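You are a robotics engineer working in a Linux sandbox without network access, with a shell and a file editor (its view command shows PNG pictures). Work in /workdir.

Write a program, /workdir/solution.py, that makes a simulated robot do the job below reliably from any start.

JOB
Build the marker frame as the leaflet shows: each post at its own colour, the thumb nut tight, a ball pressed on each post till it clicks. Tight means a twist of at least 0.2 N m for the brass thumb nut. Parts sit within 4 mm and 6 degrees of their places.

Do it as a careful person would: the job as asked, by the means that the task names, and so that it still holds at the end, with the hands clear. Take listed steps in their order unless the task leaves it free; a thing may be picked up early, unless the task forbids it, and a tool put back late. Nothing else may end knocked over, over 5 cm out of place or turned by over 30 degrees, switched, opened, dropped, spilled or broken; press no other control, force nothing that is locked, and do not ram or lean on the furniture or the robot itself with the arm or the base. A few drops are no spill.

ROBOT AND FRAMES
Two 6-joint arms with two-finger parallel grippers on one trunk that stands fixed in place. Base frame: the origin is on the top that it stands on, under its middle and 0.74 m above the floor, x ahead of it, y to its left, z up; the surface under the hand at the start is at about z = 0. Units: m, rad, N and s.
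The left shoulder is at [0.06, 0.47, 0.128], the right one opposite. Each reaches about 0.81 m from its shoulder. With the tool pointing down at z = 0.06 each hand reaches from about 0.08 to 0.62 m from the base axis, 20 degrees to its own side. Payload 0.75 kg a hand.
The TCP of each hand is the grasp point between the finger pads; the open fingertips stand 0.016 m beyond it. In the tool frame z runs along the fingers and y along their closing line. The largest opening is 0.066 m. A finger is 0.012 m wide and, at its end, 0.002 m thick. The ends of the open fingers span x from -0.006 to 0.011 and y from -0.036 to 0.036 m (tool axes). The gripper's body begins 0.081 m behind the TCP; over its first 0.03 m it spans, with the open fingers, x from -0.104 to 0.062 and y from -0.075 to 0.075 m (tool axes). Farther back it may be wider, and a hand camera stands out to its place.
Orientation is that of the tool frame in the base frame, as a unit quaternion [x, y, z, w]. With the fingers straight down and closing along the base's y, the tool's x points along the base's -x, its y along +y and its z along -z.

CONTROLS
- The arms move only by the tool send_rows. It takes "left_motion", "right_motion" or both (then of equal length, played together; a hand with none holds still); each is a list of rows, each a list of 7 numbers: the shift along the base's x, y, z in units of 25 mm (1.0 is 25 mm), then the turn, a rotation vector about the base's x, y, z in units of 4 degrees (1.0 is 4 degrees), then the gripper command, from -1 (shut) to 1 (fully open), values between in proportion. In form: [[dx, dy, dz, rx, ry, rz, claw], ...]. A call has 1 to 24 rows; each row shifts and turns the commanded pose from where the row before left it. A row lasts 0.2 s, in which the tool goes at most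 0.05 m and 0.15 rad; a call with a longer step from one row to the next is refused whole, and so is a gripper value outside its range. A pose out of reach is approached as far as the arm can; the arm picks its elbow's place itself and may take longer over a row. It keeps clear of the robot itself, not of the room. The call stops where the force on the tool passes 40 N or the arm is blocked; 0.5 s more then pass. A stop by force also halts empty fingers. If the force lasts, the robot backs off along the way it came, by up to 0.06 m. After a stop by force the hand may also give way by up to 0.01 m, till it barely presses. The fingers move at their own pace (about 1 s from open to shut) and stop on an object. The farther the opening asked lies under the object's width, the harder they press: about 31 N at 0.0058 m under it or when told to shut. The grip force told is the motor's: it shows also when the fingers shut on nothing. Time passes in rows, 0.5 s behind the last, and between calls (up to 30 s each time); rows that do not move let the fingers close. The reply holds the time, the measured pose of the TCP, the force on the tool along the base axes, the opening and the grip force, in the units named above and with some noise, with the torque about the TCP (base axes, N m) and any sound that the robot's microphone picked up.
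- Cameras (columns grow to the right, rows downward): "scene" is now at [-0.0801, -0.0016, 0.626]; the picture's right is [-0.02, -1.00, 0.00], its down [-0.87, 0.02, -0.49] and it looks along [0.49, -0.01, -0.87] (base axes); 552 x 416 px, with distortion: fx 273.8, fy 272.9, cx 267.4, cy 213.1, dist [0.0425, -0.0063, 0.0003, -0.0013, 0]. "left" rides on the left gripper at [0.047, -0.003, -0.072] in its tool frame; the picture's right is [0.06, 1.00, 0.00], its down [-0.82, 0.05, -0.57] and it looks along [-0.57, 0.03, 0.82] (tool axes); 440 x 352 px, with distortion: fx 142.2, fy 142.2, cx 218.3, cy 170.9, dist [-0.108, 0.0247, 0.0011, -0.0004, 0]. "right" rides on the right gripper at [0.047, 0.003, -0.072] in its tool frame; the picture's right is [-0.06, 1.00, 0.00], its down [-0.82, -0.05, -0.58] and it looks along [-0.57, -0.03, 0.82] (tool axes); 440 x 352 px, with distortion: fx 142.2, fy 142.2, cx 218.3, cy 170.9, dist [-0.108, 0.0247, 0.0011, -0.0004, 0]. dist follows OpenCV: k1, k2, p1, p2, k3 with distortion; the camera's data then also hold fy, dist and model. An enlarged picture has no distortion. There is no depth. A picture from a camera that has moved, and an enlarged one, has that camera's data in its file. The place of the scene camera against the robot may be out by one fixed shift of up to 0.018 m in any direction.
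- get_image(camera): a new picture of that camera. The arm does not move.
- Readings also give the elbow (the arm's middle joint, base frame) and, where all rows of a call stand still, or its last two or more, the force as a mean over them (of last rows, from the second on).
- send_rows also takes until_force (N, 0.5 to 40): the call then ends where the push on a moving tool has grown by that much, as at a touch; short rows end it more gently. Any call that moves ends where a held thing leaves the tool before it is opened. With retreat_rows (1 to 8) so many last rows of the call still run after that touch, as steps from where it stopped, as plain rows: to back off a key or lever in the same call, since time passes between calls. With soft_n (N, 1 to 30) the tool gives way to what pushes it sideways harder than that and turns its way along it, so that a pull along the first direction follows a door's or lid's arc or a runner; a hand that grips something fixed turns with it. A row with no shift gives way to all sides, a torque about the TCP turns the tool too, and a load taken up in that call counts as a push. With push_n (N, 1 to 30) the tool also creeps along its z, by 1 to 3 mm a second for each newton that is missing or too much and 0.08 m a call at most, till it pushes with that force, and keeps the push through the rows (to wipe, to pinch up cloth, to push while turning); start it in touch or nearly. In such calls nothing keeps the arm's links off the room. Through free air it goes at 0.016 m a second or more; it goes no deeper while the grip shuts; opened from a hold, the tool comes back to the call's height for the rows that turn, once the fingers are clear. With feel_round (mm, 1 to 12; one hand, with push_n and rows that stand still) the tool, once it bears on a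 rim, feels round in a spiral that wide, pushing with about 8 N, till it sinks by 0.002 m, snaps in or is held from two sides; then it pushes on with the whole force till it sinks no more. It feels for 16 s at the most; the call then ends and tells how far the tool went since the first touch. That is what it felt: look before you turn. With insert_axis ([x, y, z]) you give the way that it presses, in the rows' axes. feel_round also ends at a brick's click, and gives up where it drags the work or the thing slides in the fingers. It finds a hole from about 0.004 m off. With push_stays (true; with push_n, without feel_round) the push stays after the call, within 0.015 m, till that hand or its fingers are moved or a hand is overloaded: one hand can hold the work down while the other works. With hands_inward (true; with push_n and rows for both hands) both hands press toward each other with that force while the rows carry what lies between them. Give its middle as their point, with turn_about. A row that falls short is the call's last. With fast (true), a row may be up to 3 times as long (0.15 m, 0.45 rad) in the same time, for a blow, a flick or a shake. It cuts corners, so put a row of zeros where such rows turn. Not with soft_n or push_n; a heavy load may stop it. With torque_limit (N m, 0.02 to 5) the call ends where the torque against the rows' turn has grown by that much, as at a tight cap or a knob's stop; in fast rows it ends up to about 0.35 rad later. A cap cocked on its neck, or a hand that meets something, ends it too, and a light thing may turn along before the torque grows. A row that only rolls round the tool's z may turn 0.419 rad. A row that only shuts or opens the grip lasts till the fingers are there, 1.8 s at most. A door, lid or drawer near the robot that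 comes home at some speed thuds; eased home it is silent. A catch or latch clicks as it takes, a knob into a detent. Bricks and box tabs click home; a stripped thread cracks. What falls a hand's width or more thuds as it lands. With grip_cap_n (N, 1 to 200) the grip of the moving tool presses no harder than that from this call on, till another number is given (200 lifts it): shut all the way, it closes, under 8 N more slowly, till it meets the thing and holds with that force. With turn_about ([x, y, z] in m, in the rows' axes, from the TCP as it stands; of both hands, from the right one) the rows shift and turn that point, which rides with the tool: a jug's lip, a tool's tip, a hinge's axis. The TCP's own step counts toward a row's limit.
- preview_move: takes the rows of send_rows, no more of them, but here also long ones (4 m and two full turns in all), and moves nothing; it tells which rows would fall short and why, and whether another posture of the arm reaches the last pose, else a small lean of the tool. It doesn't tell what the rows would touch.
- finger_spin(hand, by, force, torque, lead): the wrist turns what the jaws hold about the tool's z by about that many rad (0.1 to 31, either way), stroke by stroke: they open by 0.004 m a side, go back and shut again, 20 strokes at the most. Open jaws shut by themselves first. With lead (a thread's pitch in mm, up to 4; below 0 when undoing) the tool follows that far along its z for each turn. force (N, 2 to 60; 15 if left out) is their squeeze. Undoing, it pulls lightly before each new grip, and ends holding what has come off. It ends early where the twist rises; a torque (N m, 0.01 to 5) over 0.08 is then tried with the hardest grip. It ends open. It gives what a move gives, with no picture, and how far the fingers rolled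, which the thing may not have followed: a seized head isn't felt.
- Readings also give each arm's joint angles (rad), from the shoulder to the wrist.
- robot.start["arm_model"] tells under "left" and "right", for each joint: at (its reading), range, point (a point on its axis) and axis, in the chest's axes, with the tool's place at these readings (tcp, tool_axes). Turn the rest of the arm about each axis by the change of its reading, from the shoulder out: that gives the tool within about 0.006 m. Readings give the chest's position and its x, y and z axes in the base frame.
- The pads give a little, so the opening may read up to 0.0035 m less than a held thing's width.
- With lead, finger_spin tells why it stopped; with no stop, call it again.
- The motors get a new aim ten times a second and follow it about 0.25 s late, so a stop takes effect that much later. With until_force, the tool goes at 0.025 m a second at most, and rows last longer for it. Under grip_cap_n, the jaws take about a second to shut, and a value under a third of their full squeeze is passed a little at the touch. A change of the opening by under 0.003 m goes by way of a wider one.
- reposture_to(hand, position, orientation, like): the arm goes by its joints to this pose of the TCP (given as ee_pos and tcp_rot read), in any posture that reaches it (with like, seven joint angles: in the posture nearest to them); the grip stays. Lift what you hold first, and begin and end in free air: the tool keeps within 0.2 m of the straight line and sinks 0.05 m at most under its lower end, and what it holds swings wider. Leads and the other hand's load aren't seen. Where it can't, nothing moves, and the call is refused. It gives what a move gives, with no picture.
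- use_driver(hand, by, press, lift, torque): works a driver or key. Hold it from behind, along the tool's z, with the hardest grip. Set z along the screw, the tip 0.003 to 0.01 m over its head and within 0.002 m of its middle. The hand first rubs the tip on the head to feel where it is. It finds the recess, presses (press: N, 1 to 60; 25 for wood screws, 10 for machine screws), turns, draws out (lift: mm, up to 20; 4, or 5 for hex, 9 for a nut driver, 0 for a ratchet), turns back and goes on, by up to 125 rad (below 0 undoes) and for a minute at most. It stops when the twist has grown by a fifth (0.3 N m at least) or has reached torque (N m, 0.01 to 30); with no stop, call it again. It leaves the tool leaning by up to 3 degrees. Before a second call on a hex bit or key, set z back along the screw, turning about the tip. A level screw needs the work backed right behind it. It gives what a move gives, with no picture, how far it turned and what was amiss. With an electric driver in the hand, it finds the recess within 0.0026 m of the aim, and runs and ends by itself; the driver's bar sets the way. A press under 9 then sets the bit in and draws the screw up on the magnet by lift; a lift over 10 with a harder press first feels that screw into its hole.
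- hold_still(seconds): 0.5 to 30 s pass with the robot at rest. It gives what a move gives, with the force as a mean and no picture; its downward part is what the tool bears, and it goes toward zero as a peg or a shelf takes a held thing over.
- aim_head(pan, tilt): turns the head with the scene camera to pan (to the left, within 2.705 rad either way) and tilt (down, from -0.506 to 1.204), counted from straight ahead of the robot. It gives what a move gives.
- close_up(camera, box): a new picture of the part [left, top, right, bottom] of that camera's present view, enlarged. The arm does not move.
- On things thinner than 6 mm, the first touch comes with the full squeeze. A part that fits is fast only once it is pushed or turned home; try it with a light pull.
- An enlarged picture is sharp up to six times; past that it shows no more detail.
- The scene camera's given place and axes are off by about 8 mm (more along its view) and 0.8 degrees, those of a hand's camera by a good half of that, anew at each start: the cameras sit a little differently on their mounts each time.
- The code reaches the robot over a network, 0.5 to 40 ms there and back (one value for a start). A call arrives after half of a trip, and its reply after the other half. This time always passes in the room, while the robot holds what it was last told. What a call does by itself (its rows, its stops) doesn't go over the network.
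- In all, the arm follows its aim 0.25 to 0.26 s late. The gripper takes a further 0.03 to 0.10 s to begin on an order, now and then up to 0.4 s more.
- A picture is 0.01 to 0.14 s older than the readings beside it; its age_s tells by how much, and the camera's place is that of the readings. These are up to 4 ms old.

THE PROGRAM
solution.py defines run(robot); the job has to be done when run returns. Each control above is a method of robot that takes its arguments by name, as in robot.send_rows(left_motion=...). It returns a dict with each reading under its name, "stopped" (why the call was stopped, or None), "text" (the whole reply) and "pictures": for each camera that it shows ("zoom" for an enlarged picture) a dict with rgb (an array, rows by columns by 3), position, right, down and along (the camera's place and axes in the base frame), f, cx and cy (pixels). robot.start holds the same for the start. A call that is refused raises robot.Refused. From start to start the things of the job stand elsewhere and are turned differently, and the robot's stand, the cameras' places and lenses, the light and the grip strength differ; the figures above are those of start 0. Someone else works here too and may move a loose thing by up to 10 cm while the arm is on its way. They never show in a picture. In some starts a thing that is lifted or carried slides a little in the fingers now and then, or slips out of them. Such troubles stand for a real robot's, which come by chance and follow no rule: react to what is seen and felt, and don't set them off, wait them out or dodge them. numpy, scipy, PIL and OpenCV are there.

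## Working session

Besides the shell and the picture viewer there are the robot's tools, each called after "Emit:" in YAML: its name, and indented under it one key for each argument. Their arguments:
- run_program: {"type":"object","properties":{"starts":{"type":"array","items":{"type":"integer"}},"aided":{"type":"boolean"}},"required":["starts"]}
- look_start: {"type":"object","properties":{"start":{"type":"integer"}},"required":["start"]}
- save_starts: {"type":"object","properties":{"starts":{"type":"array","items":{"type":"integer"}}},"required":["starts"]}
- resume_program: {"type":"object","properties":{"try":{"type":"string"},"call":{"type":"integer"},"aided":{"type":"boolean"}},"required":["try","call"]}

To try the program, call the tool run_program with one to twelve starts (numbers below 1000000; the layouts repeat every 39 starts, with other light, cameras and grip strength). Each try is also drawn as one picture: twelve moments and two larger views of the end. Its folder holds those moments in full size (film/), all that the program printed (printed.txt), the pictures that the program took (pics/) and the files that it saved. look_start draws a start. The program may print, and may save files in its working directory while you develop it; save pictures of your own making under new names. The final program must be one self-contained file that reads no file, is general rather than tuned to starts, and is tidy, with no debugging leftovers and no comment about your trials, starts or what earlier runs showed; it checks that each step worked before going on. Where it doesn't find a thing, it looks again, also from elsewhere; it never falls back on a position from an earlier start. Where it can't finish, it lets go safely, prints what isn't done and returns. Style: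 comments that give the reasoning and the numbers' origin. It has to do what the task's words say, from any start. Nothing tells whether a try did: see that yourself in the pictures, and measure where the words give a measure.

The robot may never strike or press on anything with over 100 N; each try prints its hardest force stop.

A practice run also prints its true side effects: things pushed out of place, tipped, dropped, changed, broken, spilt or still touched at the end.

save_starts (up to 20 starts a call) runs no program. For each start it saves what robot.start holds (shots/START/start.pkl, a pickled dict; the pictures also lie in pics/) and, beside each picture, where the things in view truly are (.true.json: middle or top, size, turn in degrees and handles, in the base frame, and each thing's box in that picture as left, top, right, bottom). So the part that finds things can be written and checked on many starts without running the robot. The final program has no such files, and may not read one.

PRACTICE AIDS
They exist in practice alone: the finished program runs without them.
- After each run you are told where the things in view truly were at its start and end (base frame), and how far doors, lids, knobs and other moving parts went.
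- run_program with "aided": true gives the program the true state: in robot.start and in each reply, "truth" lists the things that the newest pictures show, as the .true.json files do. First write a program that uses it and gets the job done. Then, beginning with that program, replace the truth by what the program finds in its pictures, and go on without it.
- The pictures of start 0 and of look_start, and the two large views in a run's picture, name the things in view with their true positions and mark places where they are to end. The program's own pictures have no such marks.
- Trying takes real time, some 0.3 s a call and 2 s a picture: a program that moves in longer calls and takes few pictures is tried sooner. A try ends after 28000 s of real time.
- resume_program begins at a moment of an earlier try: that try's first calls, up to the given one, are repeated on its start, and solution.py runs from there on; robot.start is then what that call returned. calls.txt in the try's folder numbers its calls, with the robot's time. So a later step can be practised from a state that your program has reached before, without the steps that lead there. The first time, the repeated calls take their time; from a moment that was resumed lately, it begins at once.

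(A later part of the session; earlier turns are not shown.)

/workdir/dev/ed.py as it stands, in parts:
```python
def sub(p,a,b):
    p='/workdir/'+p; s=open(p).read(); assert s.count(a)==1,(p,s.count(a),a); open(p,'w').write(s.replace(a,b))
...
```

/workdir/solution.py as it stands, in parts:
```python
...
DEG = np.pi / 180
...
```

```bash
cd /workdir; cat src/h_job.py src/z_main.py
```

```text
# -------------------------------------------------------------------- the job

HOVER = 20 * MM  # the height from which a hand takes its first close look
STROKE = 2.7  # the wrist rolls between this angle either way, 0.4 rad short of its limits
# Twists in N m: that the nut is down (it runs at 0.03), the most that it is given, and the one
# that it has to bear afterwards. The pads skid at about 0.01 for each newton of grip.
SNUG, FIRM, TIGHT = 0.12, 0.35, 0.22
# Where each attempt at a seat aims, in mm across and along the jaws' closing line. A part enters
# from about 1.5 mm off, and the camera judges "across" worst, since it looks partly that way.
AIMS = [(0, 0), (0, 0), (2, 0), (-2, 0), (0, 1.5), (0, -1.5), (3.5, 0), (-3.5, 0)]
LIGHTLY, FIRMLY = 8, 13  # pushes in N; the first seats any part that is lined up
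# The bar has 1 mm and 4 degrees of play. Turned by this much, its far socket is 2 to 3 mm off.
ASKEW = 1.2 * DEG
TRIES = 8  # for each step
TRUSTING, WARY = 0.05, 0.12  # cautions for check_hold, by how likely the part is to have shifted


class Job:
    def __init__(self, robot):
        self.arms = [Arm(robot, side) for side in ("left", "right")]
        self.head, self.pan = Head(robot), robot.start["head pan, tilt"][0]
        self.table = Table(robot_body([arm.shoulder for arm in self.arms]))
        self.steps = leaflet()
        self.bar, self.nut = (step for step in self.steps if step.kind in ("bar", "nut"))
        self.troubles = Setback, robot.Refused
        self.calibrated = self.tight = False
        self.shots = {arm: [finger_shot(arm)] for arm in self.arms}
        self.failed = []  # tool poses of grasps that went wrong

    # Getting one's bearings.

    def park(self):
        relief = self.table.relief()
        for arm in self.arms:
            if not arm.held and arm.jaws < arm.width - 2 * MM:  # shut on what it did not mean to take
                self.release(arm)
            park(arm, relief)

    def face_plate(self, pans):
        """Turns the head till it sees the plate, and returns the plate's pose in its camera."""
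        for pan in pans:
            self.head.aim(pan)
            view = self.head.look()
            site = Survey(view).by_marks(self.table.site(), [], 30, doubts(4, 12, 2, 2))
            if site:
                self.head.gains = self.head.gains * white_balance(view, site)
                return inv(view.frame) @ site.frame
        raise Setback("the plate is not to be seen")

    def calibrate(self):
        """Brings both arms and all three cameras into one frame, with the plate as the gauge."""
        seen = self.face_plate([self.pan, self.pan + 0.6, self.pan - 0.6])
        table, camera = self.table, self.head.camera
        table.plate = guess = flat(camera.frame @ seen)
        camera.frame = table.plate @ inv(seen)
        table.loose = []
        table.update(self.head.look())
        relief, sightings, mounts = table.relief(), [], {}
        for arm in self.arms:
            arm.offsets, arm.mount = np.zeros(6), arm.told_mount
            mounts[arm] = arm.mount
            for tool in viewpoints(arm, table.plate[:3, 3] + 30 * MM * EZ):
                travel(arm, tool, relief)
                if sighting := self.sight_plate(arm):
                    sightings.append(sighting)
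                    table.plate, _ = calibrate(sightings, mounts, guess)
                self.shots[arm].append(finger_shot(arm))
            park(arm, relief)
            mounts[arm] = find_mount(arm, self.shots[arm] + [finger_shot(arm)])
        table.plate, misses = calibrate(sightings, mounts, guess) if sightings else (guess, [])
        agreed = [sighting[0] for sighting, miss in zip(sightings, misses) if miss < 3 * MM]
        camera.frame, table.loose = table.plate @ inv(seen), []
        unmoved = Fit([self.head.look()], table.site(), doubts(0.3, 0.3, 0.1, 0.1)).support > 0.5
        if not unmoved or min(map(agreed.count, self.arms)) < 3:
            raise Setback("the cameras disagree on where the plate is")
        self.calibrated = True

    def sight_plate(self, arm):
        """A sighting for calibrate(); the arm may yet be off by several degrees."""
        site = self.table.site()
        views = arm.look(site.bounds(20))
        guesses = [site.at(nudged(site.frame, doubts(0, depth, 0, spin)))
                   for depth in (0, -20, 20) for spin in (0, -4, 4)]
        fit = locate(views, guesses, 56, 4, doubts(4, 12, 3, 3))
        fit = Fit(views, fit.thing, doubts(4, 8, 3, 3))
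        if fit.support < 0.55:
            return None
        arm.gains = arm.gains * white_balance(views[0], fit.thing) ** 0.5
        return arm, arm.joints, inv(views[0].frame) @ fit.thing.frame

    def survey(self):
        """Looks the table over. A part that has left its seat has to be put there again."""
        table, view = self.table, self.head.look()
        table.update(view)
        for step in list(table.built):
            spare = (sum(thing.kind == step.kind for thing in table.loose)
                     - sum(other.kind == step.kind for other in self.remaining()))
            if spare > 0:
                fit = Fit([view], table.seated(step), doubts(1, 1, 1, 1), [table.site(but=step)])
                if fit.support < 0.2 and -np.inf < fit.merit < -10 and step is not self.nut:
                    table.take_back(step)

    def search(self, kind):
        """Looks from above with the hands' cameras, for what the head cannot see."""
        table, relief = self.table, self.table.relief()
        for arm in self.arms:
            arm.jaws = WIDE
            for turn, reach in itertools.product((0.2, -0.3, -0.8, -1.3), (0.2, 0.36, 0.52)):
                spot = arm.shoulder * [1, 1, 0] + reach * heading(turn * np.sign(arm.shoulder[1]))
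                cost, tool = overhead(arm, spot, 0.22, relief)
                if cost < np.inf:
                    travel(arm, tool, relief)
                    table.discover(Survey(*arm.look(spot + CUBE * [0.15, 0.15, 0])))
                    if any(thing.kind == kind for thing in table.loose):
                        return park(arm, relief)
            park(arm, relief)
        raise Setback(f"no {kind} is to be found")

    # Handling a part.

    def plan(self, step):
        table, seat = self.table, self.table.seated(step)
        if not any(thing.kind == step.kind for thing in table.loose):
            self.search(step.kind)
        things = [thing for thing in table.loose if thing.kind == step.kind]
        in_the_way = [thing for thing in things if norm((thing.place - seat.place)[:2]) < 15 * MM]
        planners = {thing: Planner(self.arms, table.relief(but=thing), self.failed)
                    for thing in in_the_way or things}
        best = NO_MOVE
        for stops in range(4):
            if best.cost > (REGRASP + 4) * stops:
                for thing, planner in planners.items():
                    best = cheapest([best, planner.route(thing, seat.frame, stops, best.cost)])
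        if not best.arm:
            raise Setback(f"no {step.kind} lies so that a hand can bring it to its place")
        return best

    def take(self, move):
        """Goes down on a part in two steps, looking before each, and lifts it."""
        arm, thing, table = move.arm, move.thing, self.table
        width, others = GRIPS[thing.kind].width * MM, table.things(but=thing)

        def grasp(seen, height=0.0):
            return shifted(thing.toward(seen.frame).frame @ inv(move.held.frame), EZ * height)

        arm.jaws = width + JAW_ROOM
        depth = thing.top - apply(grasp(thing), hand_cloud(arm.jaws))[:, 2].min()
        self.failed.append(grasp(thing))  # till it has proved good
        travel(arm, grasp(thing, depth + HOVER), table.relief())

        table.loose.remove(thing)
        racked = thing.kind in POST_LENGTHS and tilt(thing.frame) < 45 * DEG
        guesses = [thing]
        if not racked and thing.kind != "bar":
            guesses += [other.resting(thing.footing) for other in rests(thing.kind)]
        far = arm.look(thing.bounds(18))
        fit = locate(far, guesses, 14, 2, doubts(2, 3, 3, 3), others, favour=UPRIGHT)
        if fit.support < 0.55:
            raise Setback(f"the {thing.kind} is not where it was seen")
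        table.loose.append(fit.thing)
        if norm(swing(thing.axis, fit.thing.axis)) > 12 * DEG:
            self.failed.pop()
            raise Setback(f"the {thing.kind} lies otherwise than it seemed from afar")

        arm.home_in(grasp(fit.thing, max(depth - 30 * MM, 8 * MM)), 1.5)
        near = arm.look(fit.thing.bounds(12))
        seen = locate(near + far, [fit.thing], 6, 1, doubts(2, 2, 2, 2), others, axes=[EZ]).thing
        if Fit(near, seen, doubts(0.5, 0.5, 0.5, 0.5), others).support < 0.45:
            raise Setback(f"the {thing.kind} has moved")
        arm.home_in(grasp(seen), 1)
        held = seen.at(inv(arm.tool) @ seen.frame)
        arm.grip(0)
        table.loose.pop()
        if abs(arm.width + 1.5 * MM - width) > 3.5 * MM:  # the pads give by up to 3.5 mm
            raise Setback(f"the fingers shut to {arm.width / MM:.0f} mm, which is no {thing.kind}")
        arm.held = centred(held)
        arm.lift(28 * MM)
        self.check_hold(arm, arm.look(arm.load.bounds(10)), TRUSTING)
        self.failed.pop()

    def check_hold(self, arm, views, caution):
        """Sees whether the part has slid between the pads, or swung about them as well.

        Edges behind it can pass for its own, so each bolder account counts
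        only if it fits better than the plainer ones by the share `caution`.
        """
        tool, load, others = arm.tool, arm.load, [self.table.site()]
        pivot = load.place if load.kind == "ball" else apply(tool, PAD)
        guesses = [load.at(turned(load.frame, tool[:3, 1] * angle * DEG, pivot))
                   for angle in sorted(range(-40, 41, 5), key=abs)]
        if load.kind == "ball":  # only its stem tells how it is turned, so that must not be hidden
            sight = unit(views[0].eye - load.place)
            guesses[1:] = [guess for guess in guesses[1:] if guess.axis @ sight < np.cos(35 * DEG)]
        same = Fit(views, load, doubts(0.1, 0.1, 0.2, 0.2), others)
        slid = locate(views, [load], 12, 1, doubts(1, 1, 0.2, 0.2), others, axes=[EZ])
        swung = locate(views, guesses, 12, 1, doubts(1, 1, 3, 2), others, axes=[EZ], favour=caution)
        for fit, to_beat in ((swung, max(slid.merit, same.merit)), (slid, same.merit)):
            if fit.support > 0.45 and fit.merit > to_beat + caution * fit.count:
                arm.held = load.at(inv(tool) @ fit.thing.frame)
                return
        if same.support < 0.35:
            raise Unclear(f"the {load.kind} is not to be made out in the fingers")

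    def release(self, arm, least=0.0):
        arm.held = None
        arm.grip(max(arm.width, least) + JAW_ROOM)
        arm.lift(25 * MM)

    def set_down(self, arm, rest):
        """Leaves the held part on the table, turned as `rest` has it."""
        def tool():
            return arm.load.toward(rest).frame @ inv(arm.held.frame)
        travel(arm, shifted(rest, EZ * HOVER) @ inv(arm.held.frame), self.table.relief())
        with contextlib.suppress(Unclear):
            self.check_hold(arm, arm.look(arm.load.bounds(10)), WARY)
        sunk = min(apply(tool(), hand_cloud(arm.width))[:, 2].min() - MM, 0)
        arm.home_in(shifted(tool(), EZ * (0.5 * MM - sunk)), 1.2, pace=4)
        self.table.loose.append(settled(arm.load))
        self.release(arm)

    def put_aside(self, arm):
        """Sets down a part that is held badly, to take it up anew."""
        relief = self.table.relief()
        spots = Planner(self.arms, relief, []).spots
        angles = (*steady_tilts(arm.held.kind), np.pi / DEG - tilt(arm.held.frame) / DEG)
        for angle in angles:
            move = cheapest((setting_down(Move(0, arm, None, arm.held), angle, spot, relief)
                             for spot in spots), NO_MOVE)
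            if move.cost < np.inf:
                return self.set_down(arm, move.rest)
        raise Setback(f"there is no room to set the {arm.held.kind} down")

    # Building.

    def sight_seat(self, arm, step, caution=None):
        """Measures the plate from where the hand is now; given a caution, the held part too."""
        table, site = self.table, self.table.site(but=step)
        mouth = table.seated(step, step.depth).place
        thing = arm.load if arm.held else table.seated(step)
        views = arm.look(site.bounds(), np.vstack([mouth + CUBE * 22 * MM, thing.bounds(8)]))
        if caution:
            self.check_hold(arm, views[1:], caution)
            thing = arm.load
        fit = locate(views, [site], 8, 2, doubts(2, 2, 1, 1), [thing])
        if fit.support < 0.4:
            raise Setback("the plate is not where it was seen")
        table.plate = fit.thing.frame
        if self.bar in table.built and step is not self.bar:
            self.measure_skew(views, [thing])
            table.plate = Fit(views, table.site(but=step), doubts(1, 1, 0.5, 0.5), [thing]).thing.frame
        return views

    def measure_skew(self, views, others):
        table = self.table
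        fit = Fit(views, table.seated(self.bar), doubts(0.4, 0.4, 0.2, 2),
                  [table.site(but=self.bar), *others])
        if fit.support > 0.4:
            table.skew = rotvec(inv(table.plate) @ fit.thing.frame)[2]

    def hover(self, arm, step, tool):
        """Brings the hand over a pose and above all that is built, since the plate may have moved."""
        height = max(step.depth, self.table.site().top - step.seat[2]) + HOVER
        travel(arm, raised(arm, tool, tool[2, 3] + height), self.table.relief())

    def seat(self, arm, step):
        """Puts the held part in its place and lets go of it."""
        table = self.table
        _, goal = placement(arm, arm.held, table.seated(step).frame, table.relief())
        self.hover(arm, step, goal @ inv(arm.held.frame))
        arm.heard = ""
        try:
            if not any(self.insert(arm, step, attempt) for attempt in range(len(AIMS))):
                raise Setback(f"the {step.kind} does not go in")
        except Setback:
            if arm.held and self.proud(arm, step) > step.depth - 2 * MM:
                raise
            # Lost over its seat, or partly in it and not to be torn out: see how it sits.
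        table.built.append(step)
        self.release(arm)
        if step.kind != "ball":
            self.confirm(arm, step)
        elif "snap" not in arm.heard:
            table.take_back(step)
            table.loose.append(table.seated(step))
            raise Setback("the ball has not clicked")

    def proud(self, arm, step):
        return (arm.load.place - self.table.seated(step).place)[2]

    def over_seat(self, arm, step, height):
        """The tool's pose with the held part at a height over its seat."""
        load = arm.load
        if step is self.nut:  # it is the wrist that has to be upright; the stud rights the nut
            load = load.toward(standing(load.place, -arm.tool[:3, 2]))
        return load.toward(self.table.seated(step, height).frame).frame @ inv(load.frame) @ arm.tool

    def insert(self, arm, step, attempt):
        """One attempt at lining the held part up and driving it home; if in vain, backs out."""
        if step is self.nut:
            arm.roll(-STROKE)
        # The hold is judged from up here, as close to the seat their edges run together.
        planned = arm.held.axis
        self.sight_seat(arm, step, TRUSTING if attempt else WARY)
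        if norm(swing(planned, arm.held.axis)) > 12 * DEG:  # the hand might not have room, leaning so
            raise Setback(f"the {step.kind} has swung in the fingers")
        arm.home_in(self.over_seat(arm, step, step.depth + 6 * MM), 1.5)
        self.sight_seat(arm, step)
        closing = unit(arm.tool[:3, 1] * [1, 1, 0])
        aside = np.dot(AIMS[attempt], [np.cross(closing, EZ), closing]) * MM
        mouth = shifted(self.over_seat(arm, step, step.depth + 2 * MM), aside)
        if arm.home_in(mouth, 0.8) > 5:
            raise Setback(f"the {arm.side} arm does not get the {step.kind} over its seat")
        arm.glide(shifted(self.over_seat(arm, step, step.depth - 3 * MM), aside), pace=2)
        drive = {"nut": self.start_thread, "ball": self.click_on}.get(step.kind, self.press_home)
        if drive(arm, step):
            return True
        sunk = self.proud(arm, step) < -6 * MM
        arm.glide(self.over_seat(arm, step, step.depth + 12 * MM), pace=5)
        self.hover(arm, step, self.over_seat(arm, step, 0))
        if sunk:
            raise Setback(f"there is nothing under the {step.kind} to take it")
        return False

    def press_home(self, arm, step):
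        """Presses a post, the bar or the level down, and tells whether it has entered its seat.

        One that has is not pulled out again, as it might take the plate along.
        """
        arm.press(LIGHTLY)
        if self.proud(arm, step) < 2 * MM:
            return True
        if step.kind not in POST_LENGTHS:  # a post is not held firmly enough to feel round
            arm.press(9, feel_round=3)
            return self.proud(arm, step) < 0.75 * min(step.depth, BOSS_HEIGHT * MM)
        # One that stops partway is either stiff in its socket, or has swung aside on the rim.
        slack = step.depth - 3 * MM
        if self.proud(arm, step) < slack and self.judge(step, self.sight_seat(arm, step)[1:], slack)[1]:
            arm.press(FIRMLY)
            return True
        return False

    def click_on(self, arm, step):
        """Presses a ball on to its pin, and tells whether it has clicked.

        Askew by some 6 degrees, it goes on without a click and would pull the
        post out. Let go for a moment, it rights itself.
        """
        arm.press(LIGHTLY)
        for _ in range(3):
            if "snap" in arm.heard or abs(self.proud(arm, step)) > 5 * MM:
                break
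            ball, arm.held = self.table.seated(step), None
            arm.grip(arm.width + JAW_ROOM)
            arm.home_in(shifted(arm.tool, ball.place - apply(arm.tool, DEEP_PAD)), 1)
            arm.grip(0)
            arm.held = centred(ball.at(inv(arm.tool) @ ball.frame))
            arm.press(FIRMLY)
        return "snap" in arm.heard

    def start_thread(self, arm, step):
        arm.glide(self.over_seat(arm, step, (THREAD - 2) * MM), pace=2)
        arm.roll(STROKE, torque_limit=SNUG)
        return self.proud(arm, step) < (THREAD + 2) * MM

    def confirm(self, arm, step):
        """Checks that a part is in its seat, or the nut on its thread; returns how proud it is."""
        table = self.table
        slack = (THREAD + 2) * MM if step is self.nut else min(step.depth / 2, 3 * MM)
        _, view = self.sight_seat(arm, step)
        thing, sits = self.judge(step, [view], slack)
        if not sits and step is not self.nut:  # one view may mislead, so one from elsewhere is added
            relief, plate = table.relief(), table.plate
            cost, tool = overhead(arm, table.seated(step).place, 0.13, relief)
            if cost < np.inf:
                travel(arm, tool, relief)
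                _, other = self.sight_seat(arm, step)
                view.frame = table.plate @ inv(plate) @ view.frame
                thing, sits = self.judge(step, [view, other], slack)
        if not sits:
            table.take_back(step)
            table.loose.append(thing)
            raise Setback(f"the {step.kind} does not sit right")
        return (thing.place - table.seated(step).place)[2]

    def judge(self, step, views, slack):
        """The part as the views show it, and whether it is less than `slack` proud
        and otherwise well within the job's 4 mm and 6 degrees."""
        table = self.table
        if step is self.bar:
            self.measure_skew(views, [])
        seated = table.seated(step)
        fit = locate(views, [seated], step.depth / MM, 1, doubts(1, 1.5, 1.5, 1),
                     [table.site(but=step)], axes=[EZ])
        off = fit.thing.place - seated.place
        return fit.thing, (fit.support > 0.4 and norm(off[:2]) < 3 * MM and off[2] < slack
                           and tilt(fit.thing.frame) < 6 * DEG)

    def tighten(self, may_undo):
        """Runs the nut down stroke by stroke with the wrist, then twists it home."""
        arm = min(self.arms, key=lambda arm: strain(arm, self.pinch(arm, 0, 0)))
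        arm.jaws = GRIPS["nut"].width * MM + JAW_ROOM
        if abs(self.table.skew) > ASKEW:
            self.straighten(arm)
        travel(arm, self.pinch(arm, 0, 35 * MM), self.table.relief())
        for _ in range(12):  # the thread is 6 turns long, and a stroke 0.86 of one
            if self.stroke(arm, -STROKE, STROKE, SNUG) and (
                    self.stroke(arm, 0, 0.79, FIRM) or self.stroke(arm, 0, 0.7, TIGHT, pace=0.04)):
                break
        else:
            raise Setback("the nut does not come tight")
        if self.confirm(arm, self.nut) > 2 * MM:
            raise Setback("the nut binds before it is down")
        if may_undo and abs(self.table.skew) > ASKEW:
            self.stroke(arm, 1, -1, 3 * FIRM)  # a third of a turn back frees the bar
            raise Setback("the bar lies askew under the nut, which is loosened again")
        self.tight = True

    def straighten(self, arm):
        """Turns the loose bar straight, by shutting the fingers where it should lie."""
        def astride(yaw, lean):  # between the nut and the far socket, with the pads on the bar's sides
            return self.table.plate @ pointing_down(np.array([55, 0, HEAD_TOP + 17]) * MM, yaw, lean)

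        way = min(itertools.product((0, np.pi), (0, -20 * DEG, 20 * DEG)),
                  key=lambda way: strain(arm, astride(*way)))
        travel(arm, shifted(astride(*way), 30 * MM * EZ), self.table.relief())
        self.sight_seat(arm, self.nut)
        arm.home_in(astride(*way), 0.8)
        arm.grip(0)
        self.release(arm, GRIPS["nut"].width * MM)

    def pinch(self, arm, roll, proud):
        """The tool's pose around the nut, with the last joint at an angle."""
        nut = self.table.seated(self.nut, proud).frame
        joints = arm.inverse(nut @ pointing_down(EZ * (10 * MM + PAD), 0))
        return arm.forward(np.r_[joints[:5], roll + arm.offsets[5]])

    def stroke(self, arm, start, end, torque, pace=0.4):
        """Turns the nut between two angles of the wrist; tells whether it bore that torque.

        The wrist winds back above the nut, since a fingertip would drag the bar round.
        """
        arm.roll(start)
        proud = np.clip(self.confirm(arm, self.nut), 0, THREAD * MM)
        # A long stroke needs the nut on the wrist's axis, a hard one in the middle of the pads.
        arm.home_in(self.pinch(arm, start, proud) @ pose(-EX * PAD * (torque > SNUG)), 1)
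        arm.grip(0)
        if arm.width < 20 * MM:
            raise Setback("the fingers miss the nut")
        arm.lift(-MM)  # the arm creeps on the way that it last went
        stopped = arm.roll(end, pace, torque_limit=torque)
        self.release(arm, GRIPS["nut"].width * MM)
        return "torque" in str(stopped)

    # The course of the job.

    def remaining(self):
        return [step for step in self.steps if step not in self.table.built]

    def undone(self):
        return ([step.name for step in self.remaining()] + ["tightening the nut"] * (not self.tight)
                + ["straightening the bar"] * int(abs(self.table.skew) > ASKEW))

    def advance(self, setbacks):
        """Does the next thing that there is to do, after so many setbacks at it."""
        table = self.table
        for thing in table.loose[:]:  # a nut on the thread cannot be picked up again
            if thing.kind == "nut" and norm(thing.place - table.seated(self.nut, 3 * MM).place) < 5 * MM:
                table.loose.remove(thing)
                table.built.append(self.nut)
        if table.built[-1:] == [self.nut] and not self.tight and setbacks < TRIES / 2:
            return self.tighten(may_undo=setbacks < 2)
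        step = self.remaining()[0]
        arm = next((arm for arm in self.arms if arm.held), None)
        if arm and (setbacks % 2 == 0 or arm.held.kind != step.kind):
            return self.put_aside(arm)
        if not arm:
            if setbacks % 3 == 2:  # the head may be mistaken, so the hands look for themselves
                table.loose = [thing for thing in table.loose if thing.kind != step.kind]
            move = self.plan(step)
            self.take(move)
            if move.rest is not None:
                return self.set_down(move.arm, move.rest)
            arm = move.arm
        cost, _ = placement(arm, arm.held, table.seated(step).frame, table.relief())
        if cost + awkwardness(arm.held) == np.inf:
            return self.put_aside(arm)
        return self.seat(arm, step)

    def build(self):
        setbacks = collections.Counter()
        for _ in range(120):  # the 15 parts take about 20 rounds where all goes well
            stage = self.calibrated, len(self.table.built), self.tight
            try:
                self.park()
                if not self.calibrated:
                    self.calibrate()
                    continue
                self.survey()
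                if not self.remaining():
                    return
                self.advance(setbacks[stage])
            except self.troubles as why:
                print(f"Setback: {why}")
                setbacks[stage] += 1
                if setbacks[stage] >= TRIES:
                    return

    def wind_up(self):
        """Sets down what a hand still holds, clears the hands and reports."""
        for _ in range(3):
            try:
                for arm in self.arms:
                    if arm.held:
                        self.put_aside(arm)
                self.park()
                break
            except self.troubles as why:
                print(f"Setback: {why}")
        print("Not done: " + "; ".join(self.undone()) if self.undone() else "The marker frame is built.")


def run(robot):
    job = Job(robot)
    try:
        job.build()
    finally:
        job.wind_up()
```

```bash
cd /workdir/dev; cat > e51.py <<'EOF'
from ed import *
sub(H, '''# The bar has 1 mm and 4 degrees of play. Turned by this much, its far socket is 2 to 3 mm off.
ASKEW = 1.2 * DEG
''', '''# The bar has 1 mm and 4 degrees of play. Turned by the first angle, its far socket is 2 mm off
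# and it is worth straightening; the second uses up the job's 4 mm.
ASKEW, CROOKED = 1.2 * DEG, 2 * DEG
''')
sub(H, '''int(abs(self.table.skew) > ASKEW))''', '''int(abs(self.table.skew) > CROOKED))''')
EOF
python3 e51.py; cd ..; dev/mk.sh; awk 'length>108' solution.py | wc -l; grep -n -i "hook\|fault\|truth\|open(" solution.py; wc -l solution.py; python3 -m pyflakes solution.py 2>&1 | head; grep -n "95\b\|far socket" src/b_models.py | head; cp solution.py dev/solution_041.py
```

```text
0
1045:Move = collections.namedtuple("Move", "cost arm thing held rest", defaults=[None] * 4)
1058:def cheapest(ways, default=None):
1059:    return min(ways, key=lambda way: way[0], default=default)
2108 solution.py
python3.13: No module named pyflakes
8:BAR_SOCKETS = [("yellow", (-58.2, 0)), ("red", (95.8, 0))]
17:        box("dark", (-95, 95), (-68, 68), (3.9, 13)),  # on feet; its edges are rounded
```

```bash
cd /workdir; cat dev/meas.py; sed -n 1,60p src/a_geometry.py; grep -n "def leaflet" -A45 src/b_models.py
```

```text
import numpy as np
NOM={23:[(62,0)],99:[(18.7,0)],50:[(0,48),(-75,-48)],94:[(0,48),(-75,-48)],60:[(-75,48)],114:[(-75,48)],40:[(75,-48)],74:[(75,-48)],103:[(0,0)],122:[(-58,0)],156:[(-58,0)],142:[(95,0)],196:[(95,0)]}
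def check(name,yaw,txt):
    P=np.array(txt.split(),float).reshape(-1,3); c=P[0,:2]; P=P[1:]
    def offs(y):
        a=np.radians(y); R=np.array([[np.cos(a),-np.sin(a)],[np.sin(a),np.cos(a)]])
        return np.array([min(np.linalg.norm((p[:2]-c)@R-n) for n in NOM[int(p[2])]) for p in P])
    low=np.isin(P[:,2],[23,50,94,60,114,40,74])
    y=min(np.linspace(yaw-.5,yaw+.5,21),key=lambda y:(offs(y)[low]**2).sum()); o=offs(y)
    print(name,'n',len(P),'worst %.1f mm (z=%d)'%(o.max(),P[o.argmax(),2]))
"""Builds the marker frame in the leaflet's order: level, four posts, their balls,
cross bar, thumb nut, two posts on the bar, their balls.

The seats leave about 1.5 mm of room, while the arms' readings are off by several
millimetres and degrees. So everything is measured with the cameras, by fitting
models of the parts to the edges in the pictures:

1. Both hands look at the plate from four sides, which calibrates arms and cameras.
2. Before each step the head surveys the table, since things may have been moved.
3. A planner picks the hand and the grasp, by way of the table where a part has
   to be turned over or passed to the other arm.
4. The hand looks again before it grips, after it lifts, over the seat and after
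   it lets go. A ball counts once it has clicked, the nut once it bears the twist.

A check that fails raises a Setback, and the step begins anew from the survey.
"""

import collections
import contextlib
import copy
import functools
import itertools

import cv2
import numpy as np
from scipy.optimize import least_squares
from scipy.spatial.transform import Rotation

MM = 0.001
DEG = np.pi / 180
EX, EY, EZ = np.eye(3)
CUBE = np.array(list(itertools.product((-1, 1), repeat=3)))


# ---------------------------------------------------------------- rigid poses

def rot(vector):
    return cv2.Rodrigues(np.asarray(vector, float))[0]


def rotvec(matrix):
    return Rotation.from_matrix(matrix[:3, :3]).as_rotvec()


def pose(place=(0, 0, 0), turn=None):
    out = np.eye(4)
    out[:3, 3] = place
    if turn is not None:
        out[:3, :3] = turn
    return out


def inv(frame):
    return pose(-frame[:3, 3] @ frame[:3, :3], frame[:3, :3].T)


def apply(frame, points):
    return np.asarray(points) @ frame[:3, :3].T + frame[:3, 3]


85:def leaflet():
86-    """The steps in the leaflet's order: the part, its seat on the plate, and how deep it goes in."""
87-    def step(name, kind, at, height, depth):
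88-        return Step(name, kind, np.array([*at, height]) * MM, depth * MM)
89-
90-    def posts_and_balls(where, sockets, floor):
91-        names = [f"{paint} post at ({x:.0f}, {y:.0f}) mm on the {where}" for paint, (x, y) in sockets]
92-        for name, (paint, at) in zip(names, sockets):
93-            yield step(name, paint, at, floor, SOCKET_DEPTH)
94-        for name, (paint, at) in zip(names, sockets):
95-            yield step("ball on the " + name, "ball", at,
96-                       floor + POST_LENGTHS[paint] + STEM_END, PIN_LENGTH)
97-
98-    bar_top = HEAD_TOP + BAR_THICKNESS
99-    return [step("bubble level", "level", RING_AT, PLATE_TOP, 4.7),
100-            *posts_and_balls("plate", PLATE_SOCKETS[:4], PLATE_TOP),
101-            step("cross bar", "bar", (0, 0), HEAD_TOP, STUD_TOP - HEAD_TOP),
102-            step("thumb nut", "nut", (0, 0), bar_top, STUD_TOP - bar_top),
103-            *posts_and_balls("bar", BAR_SOCKETS[::-1], bar_top)]
104-
105-
```

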